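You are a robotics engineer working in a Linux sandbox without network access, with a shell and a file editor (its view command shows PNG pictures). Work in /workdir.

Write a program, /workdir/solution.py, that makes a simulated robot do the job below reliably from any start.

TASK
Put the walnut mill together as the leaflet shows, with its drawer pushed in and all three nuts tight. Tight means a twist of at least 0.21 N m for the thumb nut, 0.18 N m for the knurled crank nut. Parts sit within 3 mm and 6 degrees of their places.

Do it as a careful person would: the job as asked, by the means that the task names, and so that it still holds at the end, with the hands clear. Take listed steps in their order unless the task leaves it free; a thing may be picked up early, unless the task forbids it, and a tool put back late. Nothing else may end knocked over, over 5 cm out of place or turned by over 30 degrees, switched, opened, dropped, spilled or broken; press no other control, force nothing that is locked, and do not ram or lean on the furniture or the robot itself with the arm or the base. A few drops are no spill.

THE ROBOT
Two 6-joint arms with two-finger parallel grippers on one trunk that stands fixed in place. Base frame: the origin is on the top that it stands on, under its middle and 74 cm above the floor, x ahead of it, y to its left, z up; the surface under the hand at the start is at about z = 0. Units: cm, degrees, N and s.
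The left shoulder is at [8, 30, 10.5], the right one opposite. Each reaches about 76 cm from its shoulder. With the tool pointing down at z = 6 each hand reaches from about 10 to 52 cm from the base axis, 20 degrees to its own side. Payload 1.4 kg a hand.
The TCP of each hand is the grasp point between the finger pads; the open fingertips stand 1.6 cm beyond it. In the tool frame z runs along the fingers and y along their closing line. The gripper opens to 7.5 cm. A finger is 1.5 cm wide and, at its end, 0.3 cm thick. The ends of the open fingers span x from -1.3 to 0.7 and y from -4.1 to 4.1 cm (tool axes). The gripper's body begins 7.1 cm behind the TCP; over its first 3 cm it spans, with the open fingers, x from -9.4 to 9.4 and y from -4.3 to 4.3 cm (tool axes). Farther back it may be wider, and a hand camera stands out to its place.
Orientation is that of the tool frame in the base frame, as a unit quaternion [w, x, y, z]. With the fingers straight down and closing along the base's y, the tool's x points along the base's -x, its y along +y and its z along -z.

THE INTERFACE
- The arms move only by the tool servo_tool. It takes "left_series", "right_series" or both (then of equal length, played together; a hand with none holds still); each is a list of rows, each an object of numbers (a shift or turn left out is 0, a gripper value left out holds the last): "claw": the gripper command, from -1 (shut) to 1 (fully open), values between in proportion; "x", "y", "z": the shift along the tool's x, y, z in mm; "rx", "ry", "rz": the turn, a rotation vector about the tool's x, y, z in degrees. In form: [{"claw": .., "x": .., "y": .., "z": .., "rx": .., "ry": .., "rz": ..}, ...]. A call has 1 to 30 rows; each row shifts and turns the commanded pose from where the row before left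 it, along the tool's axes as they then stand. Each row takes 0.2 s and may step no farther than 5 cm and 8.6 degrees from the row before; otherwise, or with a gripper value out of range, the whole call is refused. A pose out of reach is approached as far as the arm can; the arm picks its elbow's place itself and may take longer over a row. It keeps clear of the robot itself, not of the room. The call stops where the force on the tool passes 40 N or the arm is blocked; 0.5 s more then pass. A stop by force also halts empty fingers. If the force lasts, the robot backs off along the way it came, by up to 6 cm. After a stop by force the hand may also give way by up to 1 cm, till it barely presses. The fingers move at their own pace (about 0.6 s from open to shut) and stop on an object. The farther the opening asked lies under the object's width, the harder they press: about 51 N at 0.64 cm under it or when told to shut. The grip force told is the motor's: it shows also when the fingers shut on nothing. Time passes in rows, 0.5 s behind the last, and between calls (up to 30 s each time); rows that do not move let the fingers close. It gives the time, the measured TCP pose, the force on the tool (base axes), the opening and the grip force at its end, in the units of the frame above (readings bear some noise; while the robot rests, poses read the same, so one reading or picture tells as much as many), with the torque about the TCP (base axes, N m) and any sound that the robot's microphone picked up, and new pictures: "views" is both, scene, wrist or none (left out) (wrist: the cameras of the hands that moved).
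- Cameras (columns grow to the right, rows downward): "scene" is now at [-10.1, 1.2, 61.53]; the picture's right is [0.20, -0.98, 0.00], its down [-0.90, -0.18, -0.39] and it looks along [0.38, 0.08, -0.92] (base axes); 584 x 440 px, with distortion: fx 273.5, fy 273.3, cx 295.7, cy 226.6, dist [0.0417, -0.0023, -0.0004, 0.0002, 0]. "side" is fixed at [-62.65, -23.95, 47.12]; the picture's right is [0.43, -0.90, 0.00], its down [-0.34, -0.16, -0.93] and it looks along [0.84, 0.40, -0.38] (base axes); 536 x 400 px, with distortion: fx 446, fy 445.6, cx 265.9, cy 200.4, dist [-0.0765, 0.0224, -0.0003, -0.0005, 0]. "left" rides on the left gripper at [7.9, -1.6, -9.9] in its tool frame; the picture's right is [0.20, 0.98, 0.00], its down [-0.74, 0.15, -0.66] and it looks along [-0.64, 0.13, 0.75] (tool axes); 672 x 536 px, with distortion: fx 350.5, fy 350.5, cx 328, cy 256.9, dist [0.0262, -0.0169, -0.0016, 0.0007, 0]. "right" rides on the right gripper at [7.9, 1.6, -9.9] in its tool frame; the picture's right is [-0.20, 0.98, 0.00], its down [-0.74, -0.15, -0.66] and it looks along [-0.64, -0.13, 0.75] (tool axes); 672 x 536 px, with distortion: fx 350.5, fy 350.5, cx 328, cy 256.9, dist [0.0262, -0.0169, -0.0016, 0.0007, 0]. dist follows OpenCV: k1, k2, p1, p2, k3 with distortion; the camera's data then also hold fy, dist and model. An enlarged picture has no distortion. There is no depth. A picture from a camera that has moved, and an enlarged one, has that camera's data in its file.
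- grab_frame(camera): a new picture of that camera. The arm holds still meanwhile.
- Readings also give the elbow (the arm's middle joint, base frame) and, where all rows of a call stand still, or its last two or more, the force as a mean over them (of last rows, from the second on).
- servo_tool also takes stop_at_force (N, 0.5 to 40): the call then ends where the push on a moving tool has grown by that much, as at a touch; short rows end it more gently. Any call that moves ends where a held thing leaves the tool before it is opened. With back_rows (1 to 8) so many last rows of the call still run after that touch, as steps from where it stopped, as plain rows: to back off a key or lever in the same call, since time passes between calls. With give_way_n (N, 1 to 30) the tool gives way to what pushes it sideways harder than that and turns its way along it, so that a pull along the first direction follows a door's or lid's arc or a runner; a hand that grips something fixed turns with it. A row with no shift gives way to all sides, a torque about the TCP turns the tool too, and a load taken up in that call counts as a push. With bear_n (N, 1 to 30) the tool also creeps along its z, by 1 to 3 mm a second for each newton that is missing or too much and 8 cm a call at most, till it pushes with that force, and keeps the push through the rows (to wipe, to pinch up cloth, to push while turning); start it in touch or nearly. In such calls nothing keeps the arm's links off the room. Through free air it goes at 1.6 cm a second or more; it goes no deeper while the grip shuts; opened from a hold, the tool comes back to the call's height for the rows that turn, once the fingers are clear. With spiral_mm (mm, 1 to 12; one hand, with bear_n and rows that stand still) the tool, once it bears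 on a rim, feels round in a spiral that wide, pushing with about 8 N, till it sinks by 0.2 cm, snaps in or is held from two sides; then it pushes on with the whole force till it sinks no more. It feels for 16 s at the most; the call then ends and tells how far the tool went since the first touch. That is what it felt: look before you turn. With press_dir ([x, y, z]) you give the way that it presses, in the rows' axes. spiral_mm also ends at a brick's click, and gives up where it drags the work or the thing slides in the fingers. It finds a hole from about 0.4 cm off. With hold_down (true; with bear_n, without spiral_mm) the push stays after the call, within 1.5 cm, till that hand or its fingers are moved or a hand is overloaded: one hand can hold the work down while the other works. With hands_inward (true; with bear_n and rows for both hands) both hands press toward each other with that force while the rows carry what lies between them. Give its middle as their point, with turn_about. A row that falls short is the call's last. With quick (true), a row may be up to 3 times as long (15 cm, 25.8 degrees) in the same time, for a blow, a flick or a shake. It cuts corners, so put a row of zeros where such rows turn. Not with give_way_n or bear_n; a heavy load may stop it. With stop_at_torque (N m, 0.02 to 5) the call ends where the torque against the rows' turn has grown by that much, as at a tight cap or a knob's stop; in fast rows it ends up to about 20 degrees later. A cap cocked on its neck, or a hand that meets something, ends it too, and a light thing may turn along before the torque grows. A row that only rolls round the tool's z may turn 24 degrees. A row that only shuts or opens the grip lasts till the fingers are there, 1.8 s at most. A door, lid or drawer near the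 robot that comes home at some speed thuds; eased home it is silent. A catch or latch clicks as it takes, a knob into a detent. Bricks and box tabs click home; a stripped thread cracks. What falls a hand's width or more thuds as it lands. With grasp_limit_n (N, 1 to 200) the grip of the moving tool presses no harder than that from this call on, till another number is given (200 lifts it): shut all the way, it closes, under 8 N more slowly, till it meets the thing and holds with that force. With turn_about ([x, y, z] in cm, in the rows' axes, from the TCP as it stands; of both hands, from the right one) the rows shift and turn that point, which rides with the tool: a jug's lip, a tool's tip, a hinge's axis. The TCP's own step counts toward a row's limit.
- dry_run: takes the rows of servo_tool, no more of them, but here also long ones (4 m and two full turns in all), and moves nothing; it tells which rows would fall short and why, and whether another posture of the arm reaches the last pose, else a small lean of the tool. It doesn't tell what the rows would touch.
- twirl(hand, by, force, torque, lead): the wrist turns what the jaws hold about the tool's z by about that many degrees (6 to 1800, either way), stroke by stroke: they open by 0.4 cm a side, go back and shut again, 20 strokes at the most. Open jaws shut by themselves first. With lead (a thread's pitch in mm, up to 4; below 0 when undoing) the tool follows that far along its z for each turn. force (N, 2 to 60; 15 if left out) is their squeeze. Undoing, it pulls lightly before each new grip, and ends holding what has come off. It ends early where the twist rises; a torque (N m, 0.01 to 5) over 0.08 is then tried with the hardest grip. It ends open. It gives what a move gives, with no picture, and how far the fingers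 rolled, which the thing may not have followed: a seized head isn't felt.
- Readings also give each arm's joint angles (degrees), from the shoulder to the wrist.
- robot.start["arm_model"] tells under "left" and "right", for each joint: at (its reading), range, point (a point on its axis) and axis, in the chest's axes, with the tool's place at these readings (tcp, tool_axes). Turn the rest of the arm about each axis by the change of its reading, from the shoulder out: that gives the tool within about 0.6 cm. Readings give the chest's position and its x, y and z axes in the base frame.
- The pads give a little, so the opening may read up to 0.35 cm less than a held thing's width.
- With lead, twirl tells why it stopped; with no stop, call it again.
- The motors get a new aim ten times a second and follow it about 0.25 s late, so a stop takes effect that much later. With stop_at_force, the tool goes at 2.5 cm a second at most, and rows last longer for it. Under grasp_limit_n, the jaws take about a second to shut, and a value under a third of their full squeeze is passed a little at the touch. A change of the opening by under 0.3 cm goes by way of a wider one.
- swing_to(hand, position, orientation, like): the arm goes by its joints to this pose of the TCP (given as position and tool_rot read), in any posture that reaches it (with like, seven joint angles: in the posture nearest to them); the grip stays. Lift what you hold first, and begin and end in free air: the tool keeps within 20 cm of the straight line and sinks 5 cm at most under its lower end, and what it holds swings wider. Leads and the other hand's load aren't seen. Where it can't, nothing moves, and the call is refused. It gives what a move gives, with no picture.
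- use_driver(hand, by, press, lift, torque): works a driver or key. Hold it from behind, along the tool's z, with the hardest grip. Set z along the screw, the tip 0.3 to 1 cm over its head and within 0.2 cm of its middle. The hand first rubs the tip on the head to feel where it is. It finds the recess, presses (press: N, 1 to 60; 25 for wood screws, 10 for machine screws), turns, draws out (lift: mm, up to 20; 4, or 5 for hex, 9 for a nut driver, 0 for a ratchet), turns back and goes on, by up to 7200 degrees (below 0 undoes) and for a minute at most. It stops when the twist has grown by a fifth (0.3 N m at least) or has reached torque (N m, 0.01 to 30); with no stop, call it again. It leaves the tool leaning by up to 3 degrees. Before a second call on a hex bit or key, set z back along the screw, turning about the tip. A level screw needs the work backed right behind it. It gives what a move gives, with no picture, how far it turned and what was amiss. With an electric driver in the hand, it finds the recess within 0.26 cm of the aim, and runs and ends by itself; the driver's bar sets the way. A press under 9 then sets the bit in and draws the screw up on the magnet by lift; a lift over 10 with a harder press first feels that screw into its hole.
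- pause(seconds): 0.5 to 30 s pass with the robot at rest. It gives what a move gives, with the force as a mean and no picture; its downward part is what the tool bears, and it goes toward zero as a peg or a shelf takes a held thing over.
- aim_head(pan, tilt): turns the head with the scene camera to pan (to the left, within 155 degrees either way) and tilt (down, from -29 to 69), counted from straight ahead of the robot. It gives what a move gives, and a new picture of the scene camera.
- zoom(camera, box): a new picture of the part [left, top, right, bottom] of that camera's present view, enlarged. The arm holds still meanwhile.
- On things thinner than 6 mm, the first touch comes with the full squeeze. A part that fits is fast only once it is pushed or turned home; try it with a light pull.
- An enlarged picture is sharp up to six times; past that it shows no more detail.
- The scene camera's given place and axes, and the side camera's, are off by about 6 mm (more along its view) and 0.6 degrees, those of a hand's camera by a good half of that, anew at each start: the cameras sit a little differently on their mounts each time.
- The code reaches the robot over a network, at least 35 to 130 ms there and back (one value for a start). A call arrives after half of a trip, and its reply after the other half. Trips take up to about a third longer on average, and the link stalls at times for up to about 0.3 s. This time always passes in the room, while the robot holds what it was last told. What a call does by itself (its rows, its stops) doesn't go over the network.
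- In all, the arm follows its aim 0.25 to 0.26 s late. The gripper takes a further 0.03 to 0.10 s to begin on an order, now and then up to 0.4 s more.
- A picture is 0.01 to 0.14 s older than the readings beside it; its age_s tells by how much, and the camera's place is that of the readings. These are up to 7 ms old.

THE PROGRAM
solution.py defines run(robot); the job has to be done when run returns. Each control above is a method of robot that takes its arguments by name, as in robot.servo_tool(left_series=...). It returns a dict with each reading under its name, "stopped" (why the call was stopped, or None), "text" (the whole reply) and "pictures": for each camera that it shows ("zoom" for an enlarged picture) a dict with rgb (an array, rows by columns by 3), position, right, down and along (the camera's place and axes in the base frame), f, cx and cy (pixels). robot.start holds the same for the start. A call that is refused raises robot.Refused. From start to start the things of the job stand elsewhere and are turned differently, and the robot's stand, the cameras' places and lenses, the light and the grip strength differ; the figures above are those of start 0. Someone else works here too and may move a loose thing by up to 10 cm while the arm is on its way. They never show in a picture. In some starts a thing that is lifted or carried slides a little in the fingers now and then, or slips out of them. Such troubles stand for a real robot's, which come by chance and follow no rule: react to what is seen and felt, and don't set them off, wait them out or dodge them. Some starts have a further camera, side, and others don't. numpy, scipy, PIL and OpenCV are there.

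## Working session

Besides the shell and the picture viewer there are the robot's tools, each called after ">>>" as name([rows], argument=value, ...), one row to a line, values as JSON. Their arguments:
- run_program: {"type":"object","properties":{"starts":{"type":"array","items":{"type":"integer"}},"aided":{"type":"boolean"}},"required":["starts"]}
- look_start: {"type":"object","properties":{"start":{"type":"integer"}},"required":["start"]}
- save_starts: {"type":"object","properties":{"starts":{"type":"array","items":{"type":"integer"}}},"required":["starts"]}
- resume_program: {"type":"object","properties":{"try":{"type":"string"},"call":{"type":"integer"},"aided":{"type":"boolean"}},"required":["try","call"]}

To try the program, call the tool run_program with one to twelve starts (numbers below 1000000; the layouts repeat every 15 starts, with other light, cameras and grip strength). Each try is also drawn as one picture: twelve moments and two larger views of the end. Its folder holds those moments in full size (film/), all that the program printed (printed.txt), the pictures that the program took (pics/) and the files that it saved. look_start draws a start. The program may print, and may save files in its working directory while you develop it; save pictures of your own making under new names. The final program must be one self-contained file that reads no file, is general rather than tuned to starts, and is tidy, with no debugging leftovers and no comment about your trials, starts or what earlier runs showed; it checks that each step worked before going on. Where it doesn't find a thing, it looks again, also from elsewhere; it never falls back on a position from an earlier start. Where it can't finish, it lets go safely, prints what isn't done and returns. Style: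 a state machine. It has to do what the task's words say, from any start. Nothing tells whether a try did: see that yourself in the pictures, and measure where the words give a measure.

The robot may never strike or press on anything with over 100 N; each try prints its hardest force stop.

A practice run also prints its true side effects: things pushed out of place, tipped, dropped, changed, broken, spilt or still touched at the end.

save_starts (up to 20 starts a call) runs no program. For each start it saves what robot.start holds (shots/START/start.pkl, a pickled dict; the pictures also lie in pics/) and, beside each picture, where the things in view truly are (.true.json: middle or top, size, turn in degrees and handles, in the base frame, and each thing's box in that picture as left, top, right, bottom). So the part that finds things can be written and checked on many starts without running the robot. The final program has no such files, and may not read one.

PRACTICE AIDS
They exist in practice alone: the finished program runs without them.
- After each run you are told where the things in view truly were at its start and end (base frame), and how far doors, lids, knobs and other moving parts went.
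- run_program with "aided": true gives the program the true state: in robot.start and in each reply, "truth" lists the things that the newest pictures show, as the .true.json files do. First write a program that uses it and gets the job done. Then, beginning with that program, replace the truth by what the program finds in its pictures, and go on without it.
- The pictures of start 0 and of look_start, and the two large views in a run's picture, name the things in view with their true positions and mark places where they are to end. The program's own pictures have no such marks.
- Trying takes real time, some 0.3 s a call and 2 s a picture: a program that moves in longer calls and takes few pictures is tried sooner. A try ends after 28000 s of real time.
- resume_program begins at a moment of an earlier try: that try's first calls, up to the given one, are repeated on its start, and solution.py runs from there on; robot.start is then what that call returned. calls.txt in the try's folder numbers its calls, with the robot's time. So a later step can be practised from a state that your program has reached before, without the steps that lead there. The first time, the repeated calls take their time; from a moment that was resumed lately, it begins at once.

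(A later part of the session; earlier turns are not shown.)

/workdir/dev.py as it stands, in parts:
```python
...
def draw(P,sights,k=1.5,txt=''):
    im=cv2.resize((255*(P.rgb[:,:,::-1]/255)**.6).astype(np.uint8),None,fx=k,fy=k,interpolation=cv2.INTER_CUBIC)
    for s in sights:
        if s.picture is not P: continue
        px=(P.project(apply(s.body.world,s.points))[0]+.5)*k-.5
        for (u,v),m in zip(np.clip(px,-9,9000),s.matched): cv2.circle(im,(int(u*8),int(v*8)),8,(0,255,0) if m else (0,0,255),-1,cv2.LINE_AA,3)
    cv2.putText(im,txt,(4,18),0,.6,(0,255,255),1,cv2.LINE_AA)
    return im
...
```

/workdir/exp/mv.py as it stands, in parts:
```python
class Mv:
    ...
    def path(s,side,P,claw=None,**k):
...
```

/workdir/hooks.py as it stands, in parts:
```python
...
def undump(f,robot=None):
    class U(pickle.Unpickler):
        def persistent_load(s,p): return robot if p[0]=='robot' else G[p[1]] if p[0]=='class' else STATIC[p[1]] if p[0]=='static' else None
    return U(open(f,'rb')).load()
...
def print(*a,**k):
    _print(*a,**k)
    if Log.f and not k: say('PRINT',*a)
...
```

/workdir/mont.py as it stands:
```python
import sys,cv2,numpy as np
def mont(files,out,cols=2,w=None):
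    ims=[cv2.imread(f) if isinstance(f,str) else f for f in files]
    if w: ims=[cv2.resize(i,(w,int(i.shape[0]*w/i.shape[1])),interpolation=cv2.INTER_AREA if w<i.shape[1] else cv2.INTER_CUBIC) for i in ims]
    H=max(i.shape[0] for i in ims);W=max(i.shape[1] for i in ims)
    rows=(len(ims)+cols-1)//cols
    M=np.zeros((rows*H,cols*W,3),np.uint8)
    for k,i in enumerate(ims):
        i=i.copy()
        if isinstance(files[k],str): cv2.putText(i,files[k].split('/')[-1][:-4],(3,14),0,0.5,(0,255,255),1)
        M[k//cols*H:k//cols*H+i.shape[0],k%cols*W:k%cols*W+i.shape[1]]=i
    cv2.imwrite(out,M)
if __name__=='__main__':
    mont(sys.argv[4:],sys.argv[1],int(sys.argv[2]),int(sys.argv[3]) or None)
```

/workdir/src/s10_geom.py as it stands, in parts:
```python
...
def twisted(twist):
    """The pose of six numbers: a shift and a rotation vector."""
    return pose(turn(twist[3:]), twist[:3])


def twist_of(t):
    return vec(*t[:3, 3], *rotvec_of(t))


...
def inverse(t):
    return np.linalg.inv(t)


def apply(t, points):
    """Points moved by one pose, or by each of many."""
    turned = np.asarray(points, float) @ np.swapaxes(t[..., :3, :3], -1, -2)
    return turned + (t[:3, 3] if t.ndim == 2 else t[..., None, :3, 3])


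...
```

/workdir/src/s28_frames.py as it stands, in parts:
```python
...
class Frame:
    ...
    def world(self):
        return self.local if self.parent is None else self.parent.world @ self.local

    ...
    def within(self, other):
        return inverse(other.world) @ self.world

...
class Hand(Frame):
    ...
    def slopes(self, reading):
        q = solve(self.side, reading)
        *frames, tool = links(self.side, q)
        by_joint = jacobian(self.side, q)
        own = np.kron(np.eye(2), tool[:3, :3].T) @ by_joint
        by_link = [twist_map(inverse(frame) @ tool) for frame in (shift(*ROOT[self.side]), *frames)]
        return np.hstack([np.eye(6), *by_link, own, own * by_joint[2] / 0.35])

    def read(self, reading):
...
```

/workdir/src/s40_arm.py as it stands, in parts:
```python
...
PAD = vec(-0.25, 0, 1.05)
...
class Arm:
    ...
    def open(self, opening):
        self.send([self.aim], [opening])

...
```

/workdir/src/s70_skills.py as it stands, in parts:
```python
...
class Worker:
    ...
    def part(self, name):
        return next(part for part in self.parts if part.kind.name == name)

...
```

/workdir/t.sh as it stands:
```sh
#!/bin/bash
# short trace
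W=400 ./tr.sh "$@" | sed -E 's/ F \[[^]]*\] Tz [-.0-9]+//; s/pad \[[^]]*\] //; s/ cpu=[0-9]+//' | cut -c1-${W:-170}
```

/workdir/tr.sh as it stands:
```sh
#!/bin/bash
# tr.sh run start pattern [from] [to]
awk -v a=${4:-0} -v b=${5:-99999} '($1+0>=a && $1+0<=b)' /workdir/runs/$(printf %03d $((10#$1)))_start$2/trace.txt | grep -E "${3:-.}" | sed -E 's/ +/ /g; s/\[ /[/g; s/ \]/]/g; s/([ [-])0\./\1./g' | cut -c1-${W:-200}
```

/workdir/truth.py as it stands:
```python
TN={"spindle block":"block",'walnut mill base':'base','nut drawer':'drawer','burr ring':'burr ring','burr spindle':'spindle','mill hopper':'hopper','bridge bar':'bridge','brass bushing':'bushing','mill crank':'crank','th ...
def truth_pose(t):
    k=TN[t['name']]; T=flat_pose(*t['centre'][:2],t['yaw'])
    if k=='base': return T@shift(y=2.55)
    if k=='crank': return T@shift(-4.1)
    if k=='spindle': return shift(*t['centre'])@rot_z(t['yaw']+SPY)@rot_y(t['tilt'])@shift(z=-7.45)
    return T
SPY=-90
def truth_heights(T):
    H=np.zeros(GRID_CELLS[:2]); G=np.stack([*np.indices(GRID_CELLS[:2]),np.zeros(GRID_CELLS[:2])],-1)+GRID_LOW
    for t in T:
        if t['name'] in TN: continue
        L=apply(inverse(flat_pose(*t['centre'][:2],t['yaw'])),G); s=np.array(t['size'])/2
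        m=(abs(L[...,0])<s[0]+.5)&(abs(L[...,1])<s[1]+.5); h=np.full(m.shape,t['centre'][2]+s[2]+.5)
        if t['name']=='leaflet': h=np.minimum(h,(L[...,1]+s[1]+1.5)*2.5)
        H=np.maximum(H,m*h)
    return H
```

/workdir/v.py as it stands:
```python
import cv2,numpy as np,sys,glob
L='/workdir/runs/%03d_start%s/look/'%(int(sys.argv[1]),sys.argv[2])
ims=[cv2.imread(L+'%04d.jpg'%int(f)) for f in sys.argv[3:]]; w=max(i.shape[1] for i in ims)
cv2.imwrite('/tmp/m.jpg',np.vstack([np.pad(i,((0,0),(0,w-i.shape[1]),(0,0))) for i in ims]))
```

```bash
cd /workdir && W=200 ./tr.sh 22 30 . 200 222 | sed -E 's/ F \[[^]]*\] Tz [-.0-9]+//';  W=150 ./tr.sh 22 30 . 248 254; W=150 ./tr.sh 22 30 . 285 296; ./t.sh 22 30 FIND 296 355; python3 v.py 22 30 207 212 215 291
```

```text
200 move<settle r 1 pad [-7.77 -10.38 .86] lag [.05 -.03 -.09] w 3.78 
201 move<settle r 1 pad [-7.77 -10.33 .89] lag [.06 .02 -.06] w 3.78 
202 move<settle r 1 pad [-7.84 -10.36 .9] lag [-.01 -.03 -.06] w 3.78 
203 shut<grasp r 2 pad [-7.84 -10.29 .95] lag [.01 .07 .05] w 1.13 
204 move<fetch r 6 pad [-7.79 -10.26 5.61] lag [.05 .04 -.34] w 1.13 off [-50.78 27.29 4.67] rot [24.18 22.55 -155.23]
207 LOOK True 1 spindle=0.77 .0/0.8 dhand [.06 .03 -.01] dlocal [-.03 -. . .26 .17 .44] 
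207 STATE set_down spindle t=443 cpu=91 
210 move<travel r 71 pad [30.8 -24.71 6.33] lag [-.5 . .33] w 1.09 off [-.36 .04 5.43] rot [-.76 .43 .56]
212 LOOK False 4 spindle=0.33 .2/0.5 dhand [-. . -.] dlocal [. -. -. -. -. .] 
212 PRINT set_down: the spindle is not in the hand
212 STATE recover spindle t=503 cpu=108 
212 STATE unload spindle t=503 cpu=108 
213 relax<unload r 4 pad [30.8 -24.71 6.33] lag [. . .] w 1.09 off [-.36 .04 5.43] rot [-.76 .43 .56]
215 LOOK False 4 spindle=0.43 .2/0.6 dhand [-. . -.] dlocal [. -. -. -. -. .] 
216 relax<let_go r 4 pad [30.89 -24.7 6.41] lag [.09 . .08] w 3.12 
217 move<let_go r 7 pad [31.21 -24.62 12.18] lag [.31 -.06 -.23] w 3.12 
217 STATE recover spindle t=513 cpu=109 
217 STATE survey spindle t=513 cpu=109 
218 move<travel r 20 pad [32.82 -39.65 35.53] lag [-.12 .16 .09] w 3.12 
248 move<settle r 1 pad [29.51 -22.17 .83] lag [-.05 .03 .19] w 3.78 F [-8.3 4. 12.1] Tz .24 
249 move<settle r 1 pad [29.51 -22.16 .82] lag [-.05 .05 .18] w 3.78 F [-7.1 5.6 14.5] Tz .22 
250 shut<grasp r 2 pad [29.87 -22.32 .84] lag [.37 -.16 .02] w 1.13 F [-4.6 3.9 11.3] Tz -.03 
251 move<fetch r 6 pad [30. -22.7 3.9] lag [.16 -.37 -1.91] w .0 F [-.6 .3 -1.9] Tz -.02 off [6.57 -41.46 -1.93] rot [-99.31 27.21 66.46]
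252 !! stopped in row 1 (right hand): the held thing left the tool; the commanded pose is now the measured one
252 move<fetch r 3 pad [30.04 -22.61 3.84] lag [. . .] w .0 F [-.4 -.5 -.1] Tz -.01 off [6.63 -41.37 -2.01] rot [-99.23 26.94 66.45]
252 PRINT fetch: the spindle is not in the hand
252 STATE recover spindle t=579 cpu=122 
252 STATE unload spindle t=579 cpu=122 
253 relax<unload r 4 pad [30.03 -22.62 3.85] lag [-.01 -.01 .01] w .0 F [.1 -1.1 .4] Tz .01 off [6.62 -41.38 -2.01] rot [-99.23 26.93 66.45]
254 relax<let_go r 4 pad [30.05 -22.64 3.85] lag [.02 -.02 .] w 1.99 F [-.9 .6 .7] Tz -.04 
285 move<settle r 1 pad [29.8 -22.32 .84] lag [-.01 .01 .19] w 3.78 F [-4. 2.1 10.9] Tz .14 
286 move<settle r 1 pad [29.81 -22.33 .78] lag [-. -. .13] w 3.74 F [-6. 1.4 11.3] Tz .14 
287 shut<grasp r 2 pad [30.24 -22.13 .79] lag [.44 .21 .01] w 1.09 F [-3. 2.7 9.9] Tz .0 
288 move<fetch r 6 pad [30.16 -22.31 3.89] lag [-.08 -.19 -1.9] w 1.09 F [.2 .4 -3.6] Tz -.02 off [6.03 -41.67 -1.73] rot [-98.73 29.07 63.04]
289 move<fetch r 3 pad [30.17 -22.3 3.89] lag [-.07 -.18 -1.9] w 1.09 F [-.5 .2 -2.1] Tz .0 off [6.04 -41.66 -1.73] rot [-98.73 29.06 63.04]
291 LOOK True 1 spindle=0.86 .9/0.8 dhand [.06 .08 -.02] dlocal [.02 .51 -.02 .17 .58 -.37] 
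291 STATE insert spindle t=686 cpu=155 
292 !! stopped in row 28 (right hand): the held thing left the tool; the commanded pose is now the measured one
292 move<travel r 32 pad [27.73 5.97 28.16] lag [. . .] w .0 F [-.3 .1 -1.] Tz -.03 off [.38 -4.6 10.35] rot [-8.65 -6.54 -5.73]
292 PRINT insert: the right arm was stopped on its way
292 STATE recover spindle t=694 cpu=155 
292 STATE unload spindle t=694 cpu=155 
293 relax<unload r 4 pad [27.72 5.98 28.17] lag [-.01 .01 .01] w .0 F [.3 . -1.1] Tz .01 off [.36 -4.57 10.36] rot [-8.57 -6.49 -5.67]
294 relax<let_go r 4 pad [27.72 5.99 28.18] lag [. .01 .01] w 1.99 F [-.7 .4 -1.3] Tz -.02 
295 move<let_go r 7 pad [24.63 3.75 32.34] lag [.16 .12 -.29] w 1.99 F [.6 .4 -1.4] Tz .03 
295 STATE recover spindle t=698 cpu=155 
295 STATE survey spindle t=698 cpu=155 
296 move<travel r 27 pad [32.71 -40.06 35.7] lag [-.23 -.24 .26] w 1.99 F [1.2 1.8 2.4] Tz -.04 
309 FIND spindle False pre .67 ['0.62/0.37 e21.7 T93', '0.57/0.39 e26.5 T93', '0.53/0.33 e39.1 T99'] 
323 FIND spindle False pre .70 ['0.61/0.38 e92.2 T100', '0.56/0.32 e85.9 T93', '0.45/0.30 e14.4 T100'] 
336 FIND spindle False pre .62 ['0.58/0.38 e35.6 T99', '0.54/0.28 e48.1 T98'] 
338 FIND spindle False pre .48 [] 
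341 FIND spindle False pre .69 ['0.54/0.35 e40.8 T99'] 
343 FIND spindle False pre .13 [] 
345 FIND spindle False pre .51 [] 
349 FIND spindle True pre .88 ['0.88/0.66 e39.1 T88'] [31.51 -3.25 1.64]
```

View /tmp/m.jpg

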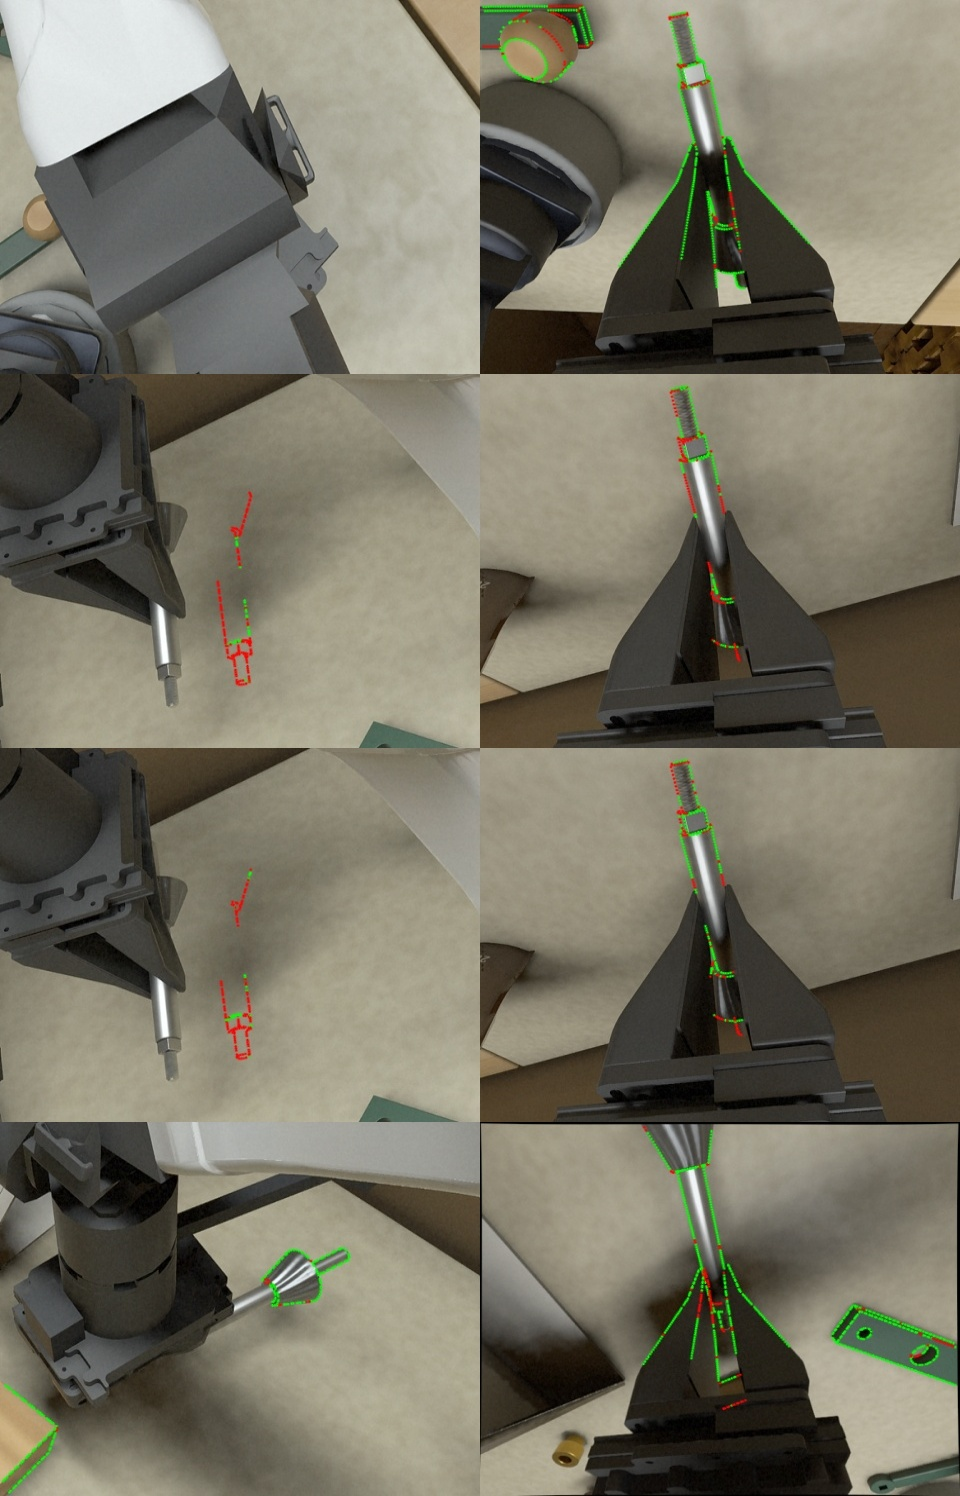

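```bash
cd /workdir && cat src/s28_frames.py; ./t.sh 22 30 'LOOK|STATE fetch' 60 292 | cut -c1-110
```

```text
# ----------------------------------------------------------------------------
# Where things are: a tree of frames, estimated together by one Kalman filter.
# ----------------------------------------------------------------------------


class Belief:
    """The joint covariance of all frames that are in doubt."""

    def __init__(self):
        self.slots = {}
        self.covariance = np.zeros((0, 0))

    def widen(self, frame, covariance):
        if frame not in self.slots:
            self.slots[frame] = slice(len(self.covariance), len(self.covariance) + len(covariance))
            self.covariance = np.pad(self.covariance, (0, len(covariance)))
        self.covariance[self.slots[frame], self.slots[frame]] += covariance

    def fade(self, frame, keep):
        if frame in self.slots:
            self.covariance[:, self.slots[frame]] *= keep
            self.covariance.T[:, self.slots[frame]] *= keep

    def freedom(self, frames):
        """How the frames' twists, and all estimates with them, follow from independent unit errors."""
        choice = np.zeros((6 * len(frames), len(self.covariance)))
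        for k, frame in enumerate(frames):
            choice[6 * k:6 * k + 6, self.slots[frame]] = frame.basis
        values, axes = np.linalg.eigh(choice @ self.covariance @ choice.T)
        axes, sizes = axes[:, values > 1e-8], np.sqrt(values[values > 1e-8])
        return axes * sizes, self.covariance @ choice.T @ axes / sizes

    def update(self, gain, state, covariance):
        for frame, slot in self.slots.items():
            frame.nudge(gain[slot] @ state)
        self.covariance += gain @ (covariance - np.eye(len(state))) @ gain.T
        self.covariance = (self.covariance + self.covariance.T) / 2


class Frame:
    """A pose that hangs on a parent frame. The one without a parent is the robot's base."""

    basis = np.eye(6)

    def __init__(self, parent=None, local=None):
        self.parent, self.local = parent, np.eye(4) if local is None else local
        self.belief = Belief() if parent is None else parent.belief

    @property
    def world(self):
        return self.local if self.parent is None else self.parent.world @ self.local

    @property
    def place(self):
        return self.world[:3, 3].copy()

    def within(self, other):
        return inverse(other.world) @ self.world

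    def hangs_on(self, other):
        return self is other or (self.parent is not None and self.parent.hangs_on(other))

    def nudge(self, change):
        self.local = self.local @ twisted(change)

    def put(self, parent, world=None):
        """Hangs it on a parent, where it is or at a new pose, free of doubt."""
        self.local = inverse(parent.world) @ (self.world if world is None else world)
        self.parent = parent
        self.belief.fade(self, 0.0)
        return self

    @contextmanager
    def imagined(self, world):
        """Has it at another pose for a while."""
        local, self.local = self.local, inverse(self.parent.world) @ world
        yield
        self.local = local

    def loosen(self, along, about, axes=None):
        """Adds doubt: so much along and about its own axes, or those of a given pose."""
        spread = np.diag(np.r_[np.broadcast_to(along, 3), np.broadcast_to(about, 3)])
        if axes is not None:
            spread = twist_map(inverse(axes) @ self.world) @ spread
        self.belief.widen(self, spread @ spread.T)
        return self


class Body(Frame):
    def __init__(self, shape, parent, local=None):
        super().__init__(parent, local)
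        self.shape = shape

    @property
    def middle(self):
        return apply(self.world, self.shape.middle)

    @property
    def corners(self):
        return apply(self.world, self.shape.corners)

    def distance(self, points):
        return self.shape.distance(apply(inverse(self.world), points))

    def loosen_flat(self, along, about):
        """Adds the doubt of a thing that may have slid on the table."""
        return self.loosen((along, along, 0), (0, 0, about), shift(*self.middle))


class Hand(Frame):
    """The true tool pose: the motors' reading, corrected by what the pictures have taught about the arm.

    The errors are a passing twist, the misplacement of the stand and of each link, and each joint's offset and sag.
    """

    PASSING = np.repeat((0.06, 0.15), 3)
    LASTING = np.concatenate([np.repeat((0.7, 0.8) + 6 * (0.3, 0.3), 3), np.repeat((1.4, 1.0), 6)])

    def __init__(self, side, base, reading):
        super().__init__(base, reading)
        self.side, self.reading = side, reading
        self.errors = np.zeros(6 + len(self.LASTING))
        self.belief.widen(self, np.diag(np.r_[self.PASSING, self.LASTING] ** 2))
        self.read(reading)

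    def slopes(self, reading):
        q = solve(self.side, reading)
        *frames, tool = links(self.side, q)
        by_joint = jacobian(self.side, q)
        own = np.kron(np.eye(2), tool[:3, :3].T) @ by_joint
        by_link = [twist_map(inverse(frame) @ tool) for frame in (shift(*ROOT[self.side]), *frames)]
        return np.hstack([np.eye(6), *by_link, own, own * by_joint[2] / 0.35])

    def read(self, reading):
        distance, angle = gap(self.reading, reading)
        keep = np.ones(len(self.errors))
        keep[:6] = 0.95 * math.exp(-distance / 25 - angle / 60)
        self.errors *= keep
        self.belief.fade(self, keep)
        self.belief.widen(self, np.diag((1 - keep ** 2) * np.r_[self.PASSING, self.LASTING] ** 2))
        self.reading, self.basis = reading, self.slopes(reading)
        self.nudge(0.0)

    def nudge(self, change):
        self.errors += change
        self.local = self.reading @ twisted(self.basis @ self.errors)

    def shake(self, along, about):
        """Adds passing doubt."""
        self.belief.widen(self, np.diag(np.r_[np.repeat((along, about), 3), 0 * self.LASTING] ** 2))

    def reading_for(self, true):
        reading = true @ inverse(twisted(self.basis @ self.errors))
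        for _ in range(2):
            reading = true @ inverse(twisted(self.slopes(reading) @ self.errors))
        return reading
63 STATE fetch drawer t=103 thumb nut right cost 2.5 final False w 2.96 q [78. 36. 86. 24. -9. -13.] -> [73. -
68 LOOK True 1 thumb n=0.72 base=0.95 .0/0.7/0.7 dhand [-.97 .16 -.87] dlocal [.02 .01 -.02 -.09 -.05 .03] 
71 LOOK True 1 thumb n=0.82 base=0.87 .0/0.8 dhand [-.21 .09 -.08] dlocal [-.02 . -. -.05 -.02 -.4] 
79 LOOK True 1 thumb n=0.74 base=0.82 .0/0.7 dhand [.07 .02 .04] dlocal [. .14 .01 .2 .11 .01] 
83 LOOK True 1 thumb n=0.77 base=0.68 .0/0.8/0.7 dhand [-1.31 .05 -.17] dlocal [-.01 .03 -.02 .08 .15 .] 
86 LOOK True 1 thumb n=0.84 base=0.61 .0/0.8 dhand [-.04 -.06 -.02] dlocal [. .01 . .06 -.05 .] 
93 LOOK True 1 thumb n=0.79 base=0.72 .6/0.8 dhand [-.04 -.05 -.09] dlocal [.23 .3 . . -. -2.49] 
93 STATE fetch drawer t=148 drawer left cost 6.0 final True w 1.15 q [-5. 31. 84. 65. -. -70.] -> [-30. -2. 12
98 LOOK True 1 drawer=0.78 base=0.84 .8/0.7 dhand [-1.9 .71 .42] dlocal [-.03 -.04 .01 -.06 .15 .32] 
101 LOOK True 1 drawer=0.76 base=0.85 .8/0.7 dhand [-.15 .04 -.41] dlocal [-.01 .04 -. .01 .06 -.08] 
110 LOOK True 1 drawer=0.75 base=0.84 .8/0.7 dhand [.14 -.09 -.02] dlocal [.11 .06 .01 -.01 .26 .73] 
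114 LOOK True 1 base=0.85 .9 dhand [-.41 .07 .49] dlocal [-.03 . . -. -.02 .25] 
117 LOOK True 4 drawer=0.66 .8/0.8/0.4 dhand [-.06 -.23 .06] dlocal [-.07 . -.05 .17 2.21 -.16] 
122 LOOK True 1 drawer=0.72 base=0.81 .8/0.7/0.6 dhand [.02 -.11 -.05] dlocal [-.02 -.01 -.09 -.57 .49 .02] 
131 LOOK True 1 drawer=0.73 base=0.76 .6/0.8/0.7 dhand [.04 -.11 .11] dlocal [.05 -.09 -.14 -1.45 -.21 .46] 
136 LOOK True 1 drawer=0.77 base=0.80 .8/0.7/0.8 dhand [-.17 -.16 .18] dlocal [-.03 .02 .04 1.03 .34 -.25] 
139 LOOK True 1 drawer=0.75 base=0.76 .8/0.7 dhand [-.04 -.05 .01] dlocal [-. -.01 .02 .12 .22 -.12] 
151 LOOK True 4 drawer=0.55 .5/0.4/0.7 dhand [.02 -.02 -.17] dlocal [-.24 .1 -.52 -.17 -.9 .38] 
151 STATE fetch burr ring t=254 burr ring left cost 6.6 final True w .75 q [29. 4. 131. 8. 15. 18.] -> [-38. -
156 LOOK True 1 burr ri=0.81 .8/0.8/0.8 dhand [-.02 -.16 -.03] dlocal [-.02 .05 .04 .25 .02 -.07] 
159 LOOK True 4 burr ri=0.70 .6/0.7 dhand [-.07 .05 -.02] dlocal [.02 .04 -.01 -.02 -.07 -.22] 
165 LOOK True 1 burr ri=0.84 .9/0.8 dhand [-.04 .08 -.01] dlocal [-.03 .12 .01 -.84 -.21 3.15] 
169 LOOK True 1 base=0.84 .8 dhand [.33 -.74 .06] dlocal [-.02 -.01 . .01 .01 .03] 
173 LOOK True 1 burr ri=0.82 base=0.74 .8/0.8/0.8/0.8 dhand [-.08 -.07 .01] dlocal [-.04 -.07 -.06 -1.82 1.07 
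178 LOOK True 1 burr ri=0.85 base=0.79 .8/0.8/0.8 dhand [.09 .06 -.02] dlocal [.01 .01 .02 -.32 .22 -.1] 
188 LOOK True 1 burr ri=0.83 base=0.79 .9/0.8/0.8/0.7 dhand [-.04 -.13 .03] dlocal [.01 . -.05 .72 -.14 .04] 
188 STATE fetch spindle t=376 spindle right cost 12.9 final False w 1.2 q [130. 4. 125. 48. 4. -14.] -> [5. 5.
194 LOOK True 4 spindle=0.72 .6/0.7/0.7 dhand [-.17 -.43 -.83] dlocal [.31 -.07 -.03 .11 -.41 2.21] 
197 LOOK True 7 spindle=0.71 .7/0.7 dhand [.09 .01 .03] dlocal [-.06 .04 . -.03 .03 17.32] 
207 LOOK True 1 spindle=0.77 .0/0.8 dhand [.06 .03 -.01] dlocal [-.03 -. . .26 .17 .44] 
212 LOOK False 4 spindle=0.33 .2/0.5 dhand [-. . -.] dlocal [. -. -. -. -. .] 
215 LOOK False 4 spindle=0.43 .2/0.6 dhand [-. . -.] dlocal [. -. -. -. -. .] 
236 STATE fetch spindle t=549 spindle right cost 5.2 final True w 1.2 q [42. 4. 131. 49. 19. -78.] -> [66. -8.
240 LOOK True 7 spindle=0.71 .8/0.6/0.7 dhand [.5 .37 .91] dlocal [-.29 .09 -.23 -.44 -.91 18.11] 
243 LOOK True 1 spindle=0.71 .7/0.7 dhand [.1 -.04 .07] dlocal [-. -.02 .02 -.13 .09 -.43] 
273 STATE fetch spindle t=638 spindle right cost 9.5 final True w 1.2 q [38. 5. 129. 51. 15. -78.] -> [66. -8.
277 LOOK True 4 spindle=0.78 .8/0.7/0.8 dhand [-.1 -.05 .06] dlocal [-.01 -.02 -.05 -.49 -.77 15.09] 
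280 LOOK True 1 spindle=0.81 .8/0.8 dhand [.04 .09 .] dlocal [-.01 . -.01 .02 -.08 -.2] 
291 LOOK True 1 spindle=0.86 .9/0.8 dhand [.06 .08 -.02] dlocal [.02 .51 -.02 .17 .58 -.37] 
```

```bash
cd /workdir && cat src/s30_fit.py
```

```text
# ----------------------------------------------------------------------------
# Fitting the models' edges to pictures.
# ----------------------------------------------------------------------------

BINS = 12


class Picture:
    """A picture without distortion, taken from a camera frame (x right, y down, z along)."""

    def __init__(self, rgb, focal, centre, camera):
        self.rgb, self.focal, self.centre, self.camera = rgb, focal, np.asarray(centre, float), camera
        self.size = np.array(rgb.shape[1::-1])
        self.masked = np.zeros(rgb.shape[:2], np.uint8)

    @cached_property
    def tones(self):
        level = max(float(np.percentile(self.rgb[::4, ::4, 1], 90)), 40.0)
        return cv2.GaussianBlur(np.sqrt(self.rgb.astype(np.float32) / level + 0.04), (0, 0), 0.8)

    @cached_property
    def edge_gaps(self):
        """At half size, for each direction of an edge's normal, the distance to the nearest such edge."""
        edges, angle = find_edges(cv2.pyrDown(self.tones))
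        gaps = [cv2.distanceTransform((~(edges & (abs(wrap(angle - 180 * k / BINS, 180)) < 17))).astype(np.uint8),
                                      cv2.DIST_L2, 3) for k in range(BINS)]
        return np.minimum(2 * np.array(gaps), 500)

    def project(self, points):
        seen = apply(inverse(self.camera.world), points)
        depth = np.maximum(seen[..., 2:], 0.01)
        return seen[..., :2] / depth * self.focal + self.centre, depth[..., 0]

    def shows(self, pixels, border=3):
        inside = ((pixels > border) & (pixels < self.size - 1 - border)).all(-1)
        at = pixels[inside].round().astype(int)
        inside[inside] = self.masked[at[:, 1], at[:, 0]] == 0
        return inside


def find_edges(tones):
    """Thin edges above the picture's own grain, and the direction of the gradient."""
    dx, dy = cv2.Sobel(tones, cv2.CV_32F, 1, 0) / 8, cv2.Sobel(tones, cv2.CV_32F, 0, 1) / 8
    xx, yy, xy = (dx * dx).mean(2), (dy * dy).mean(2), (dx * dy).mean(2)
    angle = 0.5 * np.arctan2(2 * xy, xx - yy)
    strength = np.sqrt(np.hypot(xx - yy, 2 * xy))
    floor = 10000 * float(np.clip(2.2 * np.percentile(strength[::2, ::2], 40), 0.004, 0.009))
    edges = cv2.Canny((10000 * strength * np.cos(angle)).astype(np.int16),
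                      (10000 * strength * np.sin(angle)).astype(np.int16), floor, 2 * floor, L2gradient=True)
    return edges > 0, np.degrees(angle)


class Sight:
    """The edge points of one body that one picture should show."""

    def __init__(self, picture, body, occluders, most=420):
        self.picture, self.body = picture, body
        world, eye = body.world, picture.camera.place
        points, tangents, out = body.shape.edges(apply(inverse(world), eye))
        pixels, depth = picture.project(apply(world, points))
        length = np.linalg.norm(picture.project(apply(world, points + EDGE_STEP * tangents))[0] - pixels, axis=1)
        length = np.minimum(length, 40) * (picture.shows(pixels) & (depth > 2))
        spacing = max(3.0, length.sum() / (2 * most))
        keep = np.flatnonzero(np.diff(np.floor(np.cumsum(length) / spacing), prepend=0))
        for other in [body] + [o for o in occluders if o is not body]:
            back = inverse(other.world)
            keep = keep[~other.shape.blocks(apply(back @ world, points[keep] + 0.04 * out[keep]), apply(back, eye))]
        self.points, self.tangents = points[keep], tangents[keep]
        self.likely = np.zeros(len(keep))

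    @property
    def matched(self):
        return self.likely > 0.3

    def linearise(self, loose):
        """Pixels, their derivatives by the fit's state, and pixels per cm."""
        points = apply(self.body.world, self.points)
        camera = self.picture.camera
        pixels, depth = self.picture.project(points)
        slope = (pixels - self.picture.centre) / self.picture.focal
        axes = camera.world[:3, :3].T
        scale = self.picture.focal / depth
        by_point = (axes[None, :2] - slope[..., None] * axes[2]) * scale[:, None, None]
        by_twist = np.concatenate([by_point, np.radians(np.cross(points[:, None], by_point))], 2)
        twists = sum((self.body.hangs_on(frame) - camera.hangs_on(frame)) * twist_map(inverse(frame.world)) @ spread
                     for frame, spread in loose.items())
        return pixels, by_twist @ twists, scale

    def normals(self):
        world = self.body.world
        along = (self.picture.project(apply(world, self.points + 0.01 * self.tangents))[0]
                 - self.picture.project(apply(world, self.points))[0])
        along /= np.linalg.norm(along, axis=1, keepdims=True) + 1e-12
        return np.stack([-along[:, 1], along[:, 0]], 1)

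    def probe(self, pixels, reach):
        """Notes the picture's edges across each model edge: their offsets and how marked they are."""
        self.origin, self.normal = pixels, self.normals()
        along = np.stack([self.normal[:, 1], -self.normal[:, 0]], 1)
        steps = np.arange(-reach - 2, reach + 3)
        line = pixels[:, None] + steps[:, None] * self.normal[:, None]
        profile = np.mean([cv2.remap(self.picture.tones, (line + k * along[:, None]).astype(np.float32), None,
                                     cv2.INTER_LINEAR, borderMode=cv2.BORDER_REPLICATE)
                           for k in (-3, -1.5, 0, 1.5, 3)], 0)
        slope = np.sqrt(((profile[:, 2:] - profile[:, :-2]) ** 2).mean(2)) / 2
        before, here, after = slope[:, :-2], slope[:, 1:-1], slope[:, 2:]
        grain = float(np.clip(4 * np.percentile(slope, 35), 0.006, 0.02))
        marked = ((here > before) & (here >= after)) * here ** 3 / (here ** 3 + grain ** 3)
        marked *= (here / (here.max(1, keepdims=True) + 1e-9)) ** 0.4
        offset = steps[2:-2] + np.clip(0.5 * (after - before) / np.maximum(2 * here - before - after, 1e-9), -1, 1)
        best = np.argsort(-marked, axis=1)[:, :4]
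        self.offset, self.marked = np.take_along_axis(offset, best, 1), np.take_along_axis(marked, best, 1)

    def match(self, pixels, width):
        """For each point, how far off the likeliest edge lies. Notes how likely it is."""
        miss = self.offset - ((pixels - self.origin) * self.normal).sum(1)[:, None]
        likely = self.marked * np.exp(-0.5 * (miss / width[:, None]) ** 2)
        pick = np.arange(len(miss)), likely.argmax(1)
        self.likely = likely[pick]
        return miss[pick]


class Fit:
    """Moves the frames, within their doubt, until the bodies' edges lie on the pictures' edges."""

    def __init__(self, pairs, occluders=()):
        self.pairs, self.occluders = pairs, occluders
        self.belief = pairs[0][1].belief
        frames = [f for f in self.belief.slots if any(b.hangs_on(f) != p.camera.hangs_on(f) for p, b in pairs)]
        self.prior = self.belief.covariance.copy()
        spread, self.gain = self.belief.freedom(frames)
        self.loose = dict(zip(frames, spread.reshape(len(frames), 6, -1)))
        self.first = {frame: frame.local.copy() for frame in frames}
        self.state = np.zeros(spread.shape[1])
        self.firmness = np.eye(len(self.state))
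        self.look()

    def look(self):
        sights = [Sight(picture, body, self.occluders) for picture, body in self.pairs]
        self.sights = [s for s in sights if len(s.points) > 3]

    def set_state(self, state):
        self.state = state
        for frame, spread in self.loose.items():
            frame.local = self.first[frame] @ twisted(spread @ state)

    def undo(self):
        for frame in self.loose:
            frame.local = self.first[frame]
        return self

    def accept(self):
        self.undo()
        self.belief.covariance = self.prior
        self.belief.update(self.gain, self.state, np.linalg.inv(self.firmness))
        return self

    def search(self, count=1500):
        """Anneals a cloud of guesses on the edge distances, then refines the best of them."""
        terms = []
        for sight in self.sights:
            pixels, slopes, _ = sight.linearise(self.loose)
            normal = sight.normals()
            bins = np.round(np.arctan2(normal[:, 1], normal[:, 0]) * BINS / math.pi).astype(int) % BINS
            some = slice(None, None, 1 + sum(len(s.points) for s in self.sights) // 260)
            terms.append((sight.picture.edge_gaps, pixels[some], slopes[some], bins[some]))
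        if not terms:
            return self
        slopes = np.concatenate([t[2] for t in terms]).reshape(-1, len(self.state))
        stiffness, axes = np.linalg.eigh(2 * slopes.T @ slopes / len(slopes))
        axes, stiffness = axes[:, stiffness > 1], stiffness[stiffness > 1]
        width = max(math.sqrt(stiffness.sum()) / 3.5, 3.0)
        here = self.state @ axes
        cloud = RANDOM.normal(size=(2 * count, len(stiffness))) * 1.2 - here
        cloud[0] = 0
        while len(stiffness):
            score = -0.004 * ((cloud + here) ** 2).sum(1)
            for gaps, pixels, slope, bins in terms:
                shifts = cloud @ (slope @ axes).reshape(-1, len(stiffness)).T
                at = (pixels + shifts.reshape(len(cloud), -1, 2)) / 2 + 0.5
                column = np.clip(at[..., 0].astype(int), 0, gaps.shape[2] - 1)
                row = np.clip(at[..., 1].astype(int), 0, gaps.shape[1] - 1)
                score += (1 / (1 + (gaps[bins, row, column] / width) ** 2)).sum(1) * 2 / len(slopes)
            cloud = np.tile(cloud[np.argsort(-score)[:count // 15]], (15, 1))
            if width < 2.5:
                break
            width *= 0.7
            scatter = RANDOM.normal(size=cloud.shape) / np.sqrt(stiffness / (0.8 * width) ** 2 + 3)
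            cloud[count // 15:] += scatter[count // 15:]
        self.set_state(self.state + axes @ cloud[0])
        self.look()
        return self.refine()

    def refine(self, widths=(6.0, 3.0, 1.5)):
        for width in widths:
            for step in range(4):
                self.firmness, pull = np.eye(len(self.state)), -self.state
                for sight in self.sights:
                    pixels, slopes, scale = sight.linearise(self.loose)
                    if step == 0:
                        sight.probe(pixels, int(2.5 * width) + 3)
                    miss = sight.match(pixels, np.hypot(width * 0.85 ** step, 0.012 * scale))
                    weight = sight.likely / (sight.likely + 0.2) / (2 * np.hypot(0.6, 0.02 * scale)) ** 2
                    rows = np.einsum("nc,nck->nk", sight.normal, slopes)
                    self.firmness += rows.T @ (rows * weight[:, None])
                    pull = pull + rows.T @ (weight * miss)
                self.set_state(self.state + np.linalg.solve(self.firmness, pull))
        return self

    def support(self, body=None, picture=None):
        """The share of the expected edge points that were found, on a body and what hangs on it."""
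        matched = [s.matched for s in self.sights
                   if (body is None or s.body.hangs_on(body)) and picture in (None, s.picture)]
        return sum(m.sum() for m in matched) / (sum(len(m) for m in matched) + 5)


def agreement(sights):
    return sum(s.likely.sum() for s in sights) / (sum(len(s.likely) for s in sights) + 5)


def find_turn(pictures, part, occluders):
    """Turns an almost round part about its axis until its marks lie on the pictures' edges."""
    shape, period = part.kind.marks
    marks, first, scores = Body(shape, part), part.local, []
    angles = wrap(np.arange(0, period, 3.0), period)
    for angle in angles:
        part.local = first @ rot_z(angle)
        sights = [sight for sight in (Sight(picture, marks, occluders, 60) for picture in pictures) if len(sight.points) > 3]
        for sight in sights:
            pixels, depth = sight.picture.project(apply(marks.world, sight.points))
            sight.probe(pixels, 6)
            sight.match(pixels, np.hypot(1.0, 0.025 * sight.picture.focal / depth))
        scores.append(agreement(sights))
    part.local = first
    if max(scores) > scores[0] + 0.04:
        part.local = first @ rot_z(angles[np.argmax(scores)])
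        part.loosen(0.03, (0.5, 0.5, 3.0))
    return part.local is not first
```

```bash
cd /workdir && grep -n "shake" src/*.py; cat > /tmp/a.py <<'EOF'
exec(open('/workdir/dev.py').read())
L='/workdir/runs/022_start30/look/%04d.pkl'
s0=undump(L%212)[0]; rd=s0.arms['right'].hand.reading; rd2=undump(L%243)[0].arms['right'].hand.reading
import os
for n in [n for n in range(60,1100) if os.path.exists(L%n)][::1]:
    if n>300 and n%5: continue
    if n<160 and n not in(68,71,86): continue
    s=undump(L%n)[0]; h=s.arms['right'].hand
    print(n,s.gaze,*[apply(r@twisted(h.slopes(r)@h.errors),PAD)-apply(r,PAD) for r in (rd,rd2)],'chi',round(((h.errors[6:]/h.LASTING)**2).sum(),1),'scene',twist_of(s.scene.local),'mill',s.mill.place)
EOF
python3 /tmp/a.py | sed -E 's/ +/ /g'
```

```text
src/s28_frames.py:150:    def shake(self, along, about):
68 0 [0. 0. 0.] [0. 0. 0.] chi 0.0 scene [-0.51 0.53 -2.17 -0.6 0.06 0.58] mill [28.85 9.2 -0.06]
71 0 [-0.43 0.51 0.12] [-0.15 0.59 0.42] chi 3.6 scene [-0.53 0.46 -2.15 -0.74 0.11 0.84] mill [28.82 9.22 -0.04]
86 0 [-1.71 1.93 -0.24] [-0.99 1.01 0.48] chi 23.9 scene [-0.49 0.49 -2.14 -0.62 0.05 0.44] mill [28.78 9.14 0.02]
165 0 [-2.17 1.57 0.01] [-1.4 0.46 0.54] chi 26.1 scene [-0.12 0.7 -2.16 -0.48 -0.07 0.32] mill [28.67 8.93 0.01]
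169 0 [-2.16 1.58 0.01] [-1.4 0.45 0.53] chi 26.0 scene [-0.13 0.7 -2.16 -0.48 -0.06 0.31] mill [28.67 8.94 0.01]
173 0 [-2.2 0.44 -0.17] [-2.25 0.11 -0. ] chi 26.0 scene [-0.16 0.72 -2.16 -0.47 -0.06 0.3 ] mill [28.68 8.96 0.01]
178 0 [-2.28 0.4 -0.19] [-2.28 0.16 -0.01] chi 26.8 scene [-0.16 0.76 -2.16 -0.45 -0.07 0.29] mill [28.65 8.96 0.01]
188 0 [-2.3 0.42 -0.18] [-2.29 0.17 0. ] chi 27.0 scene [-0.17 0.78 -2.16 -0.45 -0.07 0.3 ] mill [28.64 8.97 0.01]
194 0 [-2.27 0.45 -0.23] [-2.27 0.14 -0.04] chi 26.7 scene [-0.18 0.79 -2.16 -0.44 -0.06 0.31] mill [28.64 8.95 0.01]
197 0 [-2.33 0.21 -0.7 ] [-2.4 -0. -0.83] chi 34.7 scene [-0.19 0.8 -2.15 -0.43 -0.06 0.32] mill [28.65 8.96 0. ]
207 -80 [-2.29 0.28 -0.65] [-2.35 -0.13 -0.7 ] chi 31.7 scene [-0.18 0.81 -2.15 -0.42 -0.06 0.31] mill [28.65 8.96 0. ]
212 -80 [-2.26 0.3 -0.66] [-2.37 -0.09 -0.73] chi 33.6 scene [-0.18 0.81 -2.15 -0.42 -0.06 0.32] mill [28.65 8.96 0. ]
215 -80 [-2.26 0.3 -0.66] [-2.37 -0.09 -0.73] chi 33.7 scene [-0.18 0.81 -2.15 -0.42 -0.06 0.32] mill [28.65 8.96 0. ]
240 0 [-2.31 0.3 -0.67] [-2.42 -0.09 -0.74] chi 34.1 scene [-0.25 0.8 -2.19 -0.47 0. 0.36] mill [28.64 8.97 0. ]
243 0 [-2.07 0.58 0.11] [-1.8 0.3 0.13] chi 34.0 scene [-0.28 0.8 -2.2 -0.45 0.01 0.42] mill [28.63 8.97 0.01]
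277 0 [-2.05 0.57 0.05] [-1.76 0.25 0.1 ] chi 31.8 scene [-0.3 0.8 -2.21 -0.48 0.05 0.4 ] mill [28.62 8.97 0. ]
280 0 [-2.06 0.57 0.09] [-1.84 0.2 0.15] chi 34.3 scene [-0.35 0.76 -2.22 -0.52 0.08 0.42] mill [28.61 8.97 0.01]
291 0 [-2.05 0.53 0.08] [-1.8 0.28 0.13] chi 35.5 scene [-0.35 0.75 -2.22 -0.52 0.08 0.44] mill [28.61 8.97 0.01]
340 40 [-2.04 0.55 0.06] [-1.78 0.27 0.1 ] chi 35.4 scene [-0.29 0.75 -2.23 -0.52 0.05 0.42] mill [28.62 8.93 0.01]
345 40 [-2.04 0.54 0.06] [-1.78 0.26 0.1 ] chi 35.4 scene [-0.29 0.76 -2.23 -0.51 0.05 0.42] mill [28.57 8.94 0.01]
360 0 [-2.16 0.62 0.04] [-1.77 0.26 0.1 ] chi 33.9 scene [-0.29 0.76 -2.23 -0.51 0.05 0.42] mill [28.58 8.94 0.01]
385 0 [-2.24 0.62 0.1 ] [-1.78 0.27 0.1 ] chi 28.7 scene [-0.18 0.74 -2.23 -0.52 -0.04 0.35] mill [28.61 8.94 0.01]
415 0 [-2.25 0.65 0.09] [-1.78 0.23 0.1 ] chi 29.9 scene [-0.2 0.68 -2.25 -0.57 -0.01 0.4 ] mill [28.64 8.94 0.01]
480 0 [-2.17 0.61 0.16] [-1.75 0.19 0.15] chi 26.4 scene [-0.21 0.65 -2.1 -0.55 0.03 0.45] mill [28.68 8.8 0.01]
510 0 [-2.3 0.6 0.15] [-1.69 0.21 0.13] chi 23.8 scene [-0.23 0.7 -2.1 -0.51 0.06 0.44] mill [28.61 8.79 0.01]
540 0 [-2.08 0.63 0.09] [-1.87 0.13 0.04] chi 18.7 scene [-0.25 0.67 -2.09 -0.52 0.09 0.45] mill [28.67 8.83 0.01]
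560 0 [-2.21 0.62 0.09] [-1.73 0.16 0.06] chi 18.5 scene [-0.26 0.66 -2.09 -0.53 0.09 0.46] mill [28.69 8.84 0.01]
565 0 [-2.3 0.57 0.14] [-1.79 0.18 0.1 ] chi 19.3 scene [-0.26 0.7 -2.11 -0.53 0.11 0.49] mill [28.66 8.83 0.01]
585 0 [-2.29 0.57 0.17] [-1.77 0.21 0.11] chi 18.9 scene [-0.27 0.71 -2.09 -0.52 0.11 0.48] mill [28.64 8.82 0.02]
590 0 [-2.26 0.57 0.13] [-1.79 0.2 0.08] chi 18.6 scene [-0.27 0.72 -2.09 -0.52 0.11 0.48] mill [28.64 8.79 0.02]
625 0 [-2.24 0.62 0.15] [-1.8 0.15 0.1 ] chi 18.0 scene [-0.29 0.72 -2.08 -0.51 0.13 0.51] mill [28.66 8.81 0.02]
630 0 [-2.29 0.58 0.15] [-1.75 0.19 0.09] chi 18.1 scene [-0.3 0.72 -2.07 -0.5 0.13 0.51] mill [28.67 8.81 0.02]
775 0 [-2.26 0.52 -0.05] [-1.69 0.04 -0.09] chi 16.8 scene [-0.17 0.8 -2.05 -0.43 0.1 0.47] mill [28.62 8.7 0. ]
780 0 [-2.29 0.44 -0.05] [-1.67 0.11 -0.11] chi 17.1 scene [-0.17 0.8 -2.05 -0.44 0.09 0.47] mill [28.7 8.66 0.01]
790 0 [-2.24 0.55 0.05] [-1.75 0.04 0.01] chi 16.6 scene [-0.17 0.8 -2.05 -0.44 0.09 0.47] mill [28.68 8.65 0.01]
795 0 [-2.26 0.48 0.12] [-1.72 0.08 0.08] chi 17.2 scene [-0.12 0.79 -2.04 -0.44 0.08 0.45] mill [28.73 8.67 0.01]
930 0 [-2.26 0.49 0.13] [-1.71 0.07 0.1 ] chi 17.0 scene [-0.11 0.79 -2.03 -0.44 0.07 0.45] mill [28.7 8.65 0. ]
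950 0 [-2.25 0.48 0.19] [-1.75 0.11 0.16] chi 17.2 scene [-0.12 0.8 -2.03 -0.43 0.08 0.45] mill [28.69 8.66 0. ]
955 0 [-2.28 0.47 0.14] [-1.72 0.12 0.12] chi 16.7 scene [-0.12 0.81 -2.03 -0.43 0.08 0.46] mill [28.69 8.64 0. ]
970 0 [-2.24 0.49 0.1 ] [-1.74 0.07 0.08] chi 16.5 scene [-0.12 0.8 -2.03 -0.43 0.08 0.46] mill [28.71 8.65 0. ]
995 0 [-2.25 0.42 0.2 ] [-1.69 0.16 0.15] chi 15.7 scene [-0.24 0.77 -2. -0.39 0.21 0.3 ] mill [28.74 8.67 0. ]
1060 0 [-2.22 0.48 0.11] [-1.65 0.09 0.08] chi 15.4 scene [-0.31 0.79 -2.04 -0.35 0.27 0.18] mill [28.76 8.69 0. ]
1095 0 [-2.29 0.43 0.1 ] [-1.58 0.14 0.07] chi 15.5 scene [-0.34 0.81 -2.04 -0.35 0.27 0.37] mill [28.76 8.67 0. ]
```

```bash
cd /workdir && cat > /tmp/a.py <<'EOF'
exec(open('/workdir/dev.py').read())
L='/workdir/runs/022_start30/look/%04d.pkl'
for n in (194,197,207,240,243,277,280,291,360):
    s,P=undump(L%n)[:2]; p=s.part('spindle'); a=s.arms['right']
    print(n,'axis z',apply(p.world,[(0,0,3.1),(0,0,9),(0,0,14.9)])[:,2],'pad in part',apply(inverse(p.world),a.pad),'tool y',a.hand.world[:3,1],'z',a.hand.world[:3,2], 'part in hand',apply(p.within(a.hand),(0,0,9)), twist_of(inverse(undump(L%68)[0].arms['right'].camera.local)@a.camera.local))
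s,P=undump(L%291)[:2]
cv2.imwrite('/tmp/m.jpg',np.hstack([cv2.resize(draw(P[1],[],1)[100:400,200:500],(600,600)),cv2.resize(draw(undump(L%280)[1][1],[],1),(750,600))]))
EOF
python3 /tmp/a.py | sed -E 's/ +/ /g';  W=150 ./tr.sh 22 30 . 278 286
```

```text
194 axis z [1.47 0.78 0.08] pad in part [6.01 0.13 8.24] tool y [-0.6 -0.8 -0.07] z [ 0.02 0.07 -1. ] part in hand [-0.06 -0.17 7.11] [-0.02 0.03 -0.06 0.07 0.09 -0.04]
197 axis z [1.76 1.03 0.29] pad in part [ 1.82 -0.05 8.72] tool y [-0.58 -0.81 -0.07] z [ 0.01 0.08 -1. ] part in hand [-0.14 -0.03 2.89] [-0.02 0.02 -0.05 0.04 0.08 -0.03]
207 axis z [6.33 5.63 4.93] pad in part [-0.04 -0.03 8.98] tool y [-0.58 -0.81 -0.08] z [ 0.02 0.08 -1. ] part in hand [-0.23 0.04 1.03] [-0.02 0.02 -0.05 0.03 0.08 -0.03]
240 axis z [1.76 1.25 0.75] pad in part [ 6.28 0.05 11.82] tool y [-0.87 -0.5 -0. ] z [ 0.17 -0.29 -0.94] part in hand [0.91 0.08 7.83] [-0.01 0.01 -0.05 0. 0.06 -0.02]
243 axis z [1.44 0.83 0.22] pad in part [ 1.71 -0.6 11.71] tool y [-0.86 -0.51 0.01] z [ 0.17 -0.31 -0.94] part in hand [ 1.9 -0.02 3.5 ] [-0.01 0.01 -0.05 -0.01 0.06 -0.02]
277 axis z [1.57 1.02 0.47] pad in part [ 6.26 0.01 11.66] tool y [-0.9 -0.43 0.02] z [ 0.09 -0.24 -0.97] part in hand [ 1.35 -0.01 7.66] [-0.01 0.01 -0.05 -0.01 0.06 -0.02]
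280 axis z [1.52 0.89 0.25] pad in part [ 1.88 -0.63 11.53] tool y [-0.9 -0.44 0.03] z [ 0.1 -0.26 -0.96] part in hand [ 1.91 -0.12 3.43] [-0.01 0.01 -0.05 0. 0.06 -0.02]
291 axis z [4.56 3.96 3.36] pad in part [ 0.31 0.41 11.37] tool y [-0.9 -0.43 0.02] z [ 0.1 -0.26 -0.96] part in hand [2.05 0.47 1.65] [-0.01 0.01 -0.05 0.01 0.06 -0.02]
360 axis z [1.52 1.69 1.86] pad in part [-5.76 2.04 13.39] tool y [-0.79 0.52 0.33] z [ 0.08 0.62 -0.78] part in hand [-0.21 -0.05 8.57] [-0.01 0.02 -0.04 0.04 0.05 -0.02]
278 move<reach r 6 pad [29.6 -22.03 2.58] lag [-.15 .01 .18] w 3.78 F [.4 1. .1] Tz .0 
280 LOOK True 1 spindle=0.81 .8/0.8 dhand [.04 .09 .] dlocal [-.01 . -.01 .02 -.08 -.2] 
281 move<reach r 3 pad [29.78 -22.2 .87] lag [-.03 .13 .26] w 3.78 F [-1.8 .1 6.1] Tz .16 
282 move<settle r 1 pad [29.8 -22.31 .9] lag [-.01 -. .24] w 3.78 F [-.3 2.2 5.6] Tz .06 
283 move<settle r 1 pad [29.8 -22.31 .86] lag [-.01 .01 .2] w 3.78 F [-3.2 1.7 8.5] Tz .06 
284 move<settle r 1 pad [29.8 -22.3 .84] lag [-.01 .02 .18] w 3.78 F [-2.3 1. 10.9] Tz .12 
285 move<settle r 1 pad [29.8 -22.32 .84] lag [-.01 .01 .19] w 3.78 F [-4. 2.1 10.9] Tz .14 
286 move<settle r 1 pad [29.81 -22.33 .78] lag [-. -. .13] w 3.74 F [-6. 1.4 11.3] Tz .14 
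```

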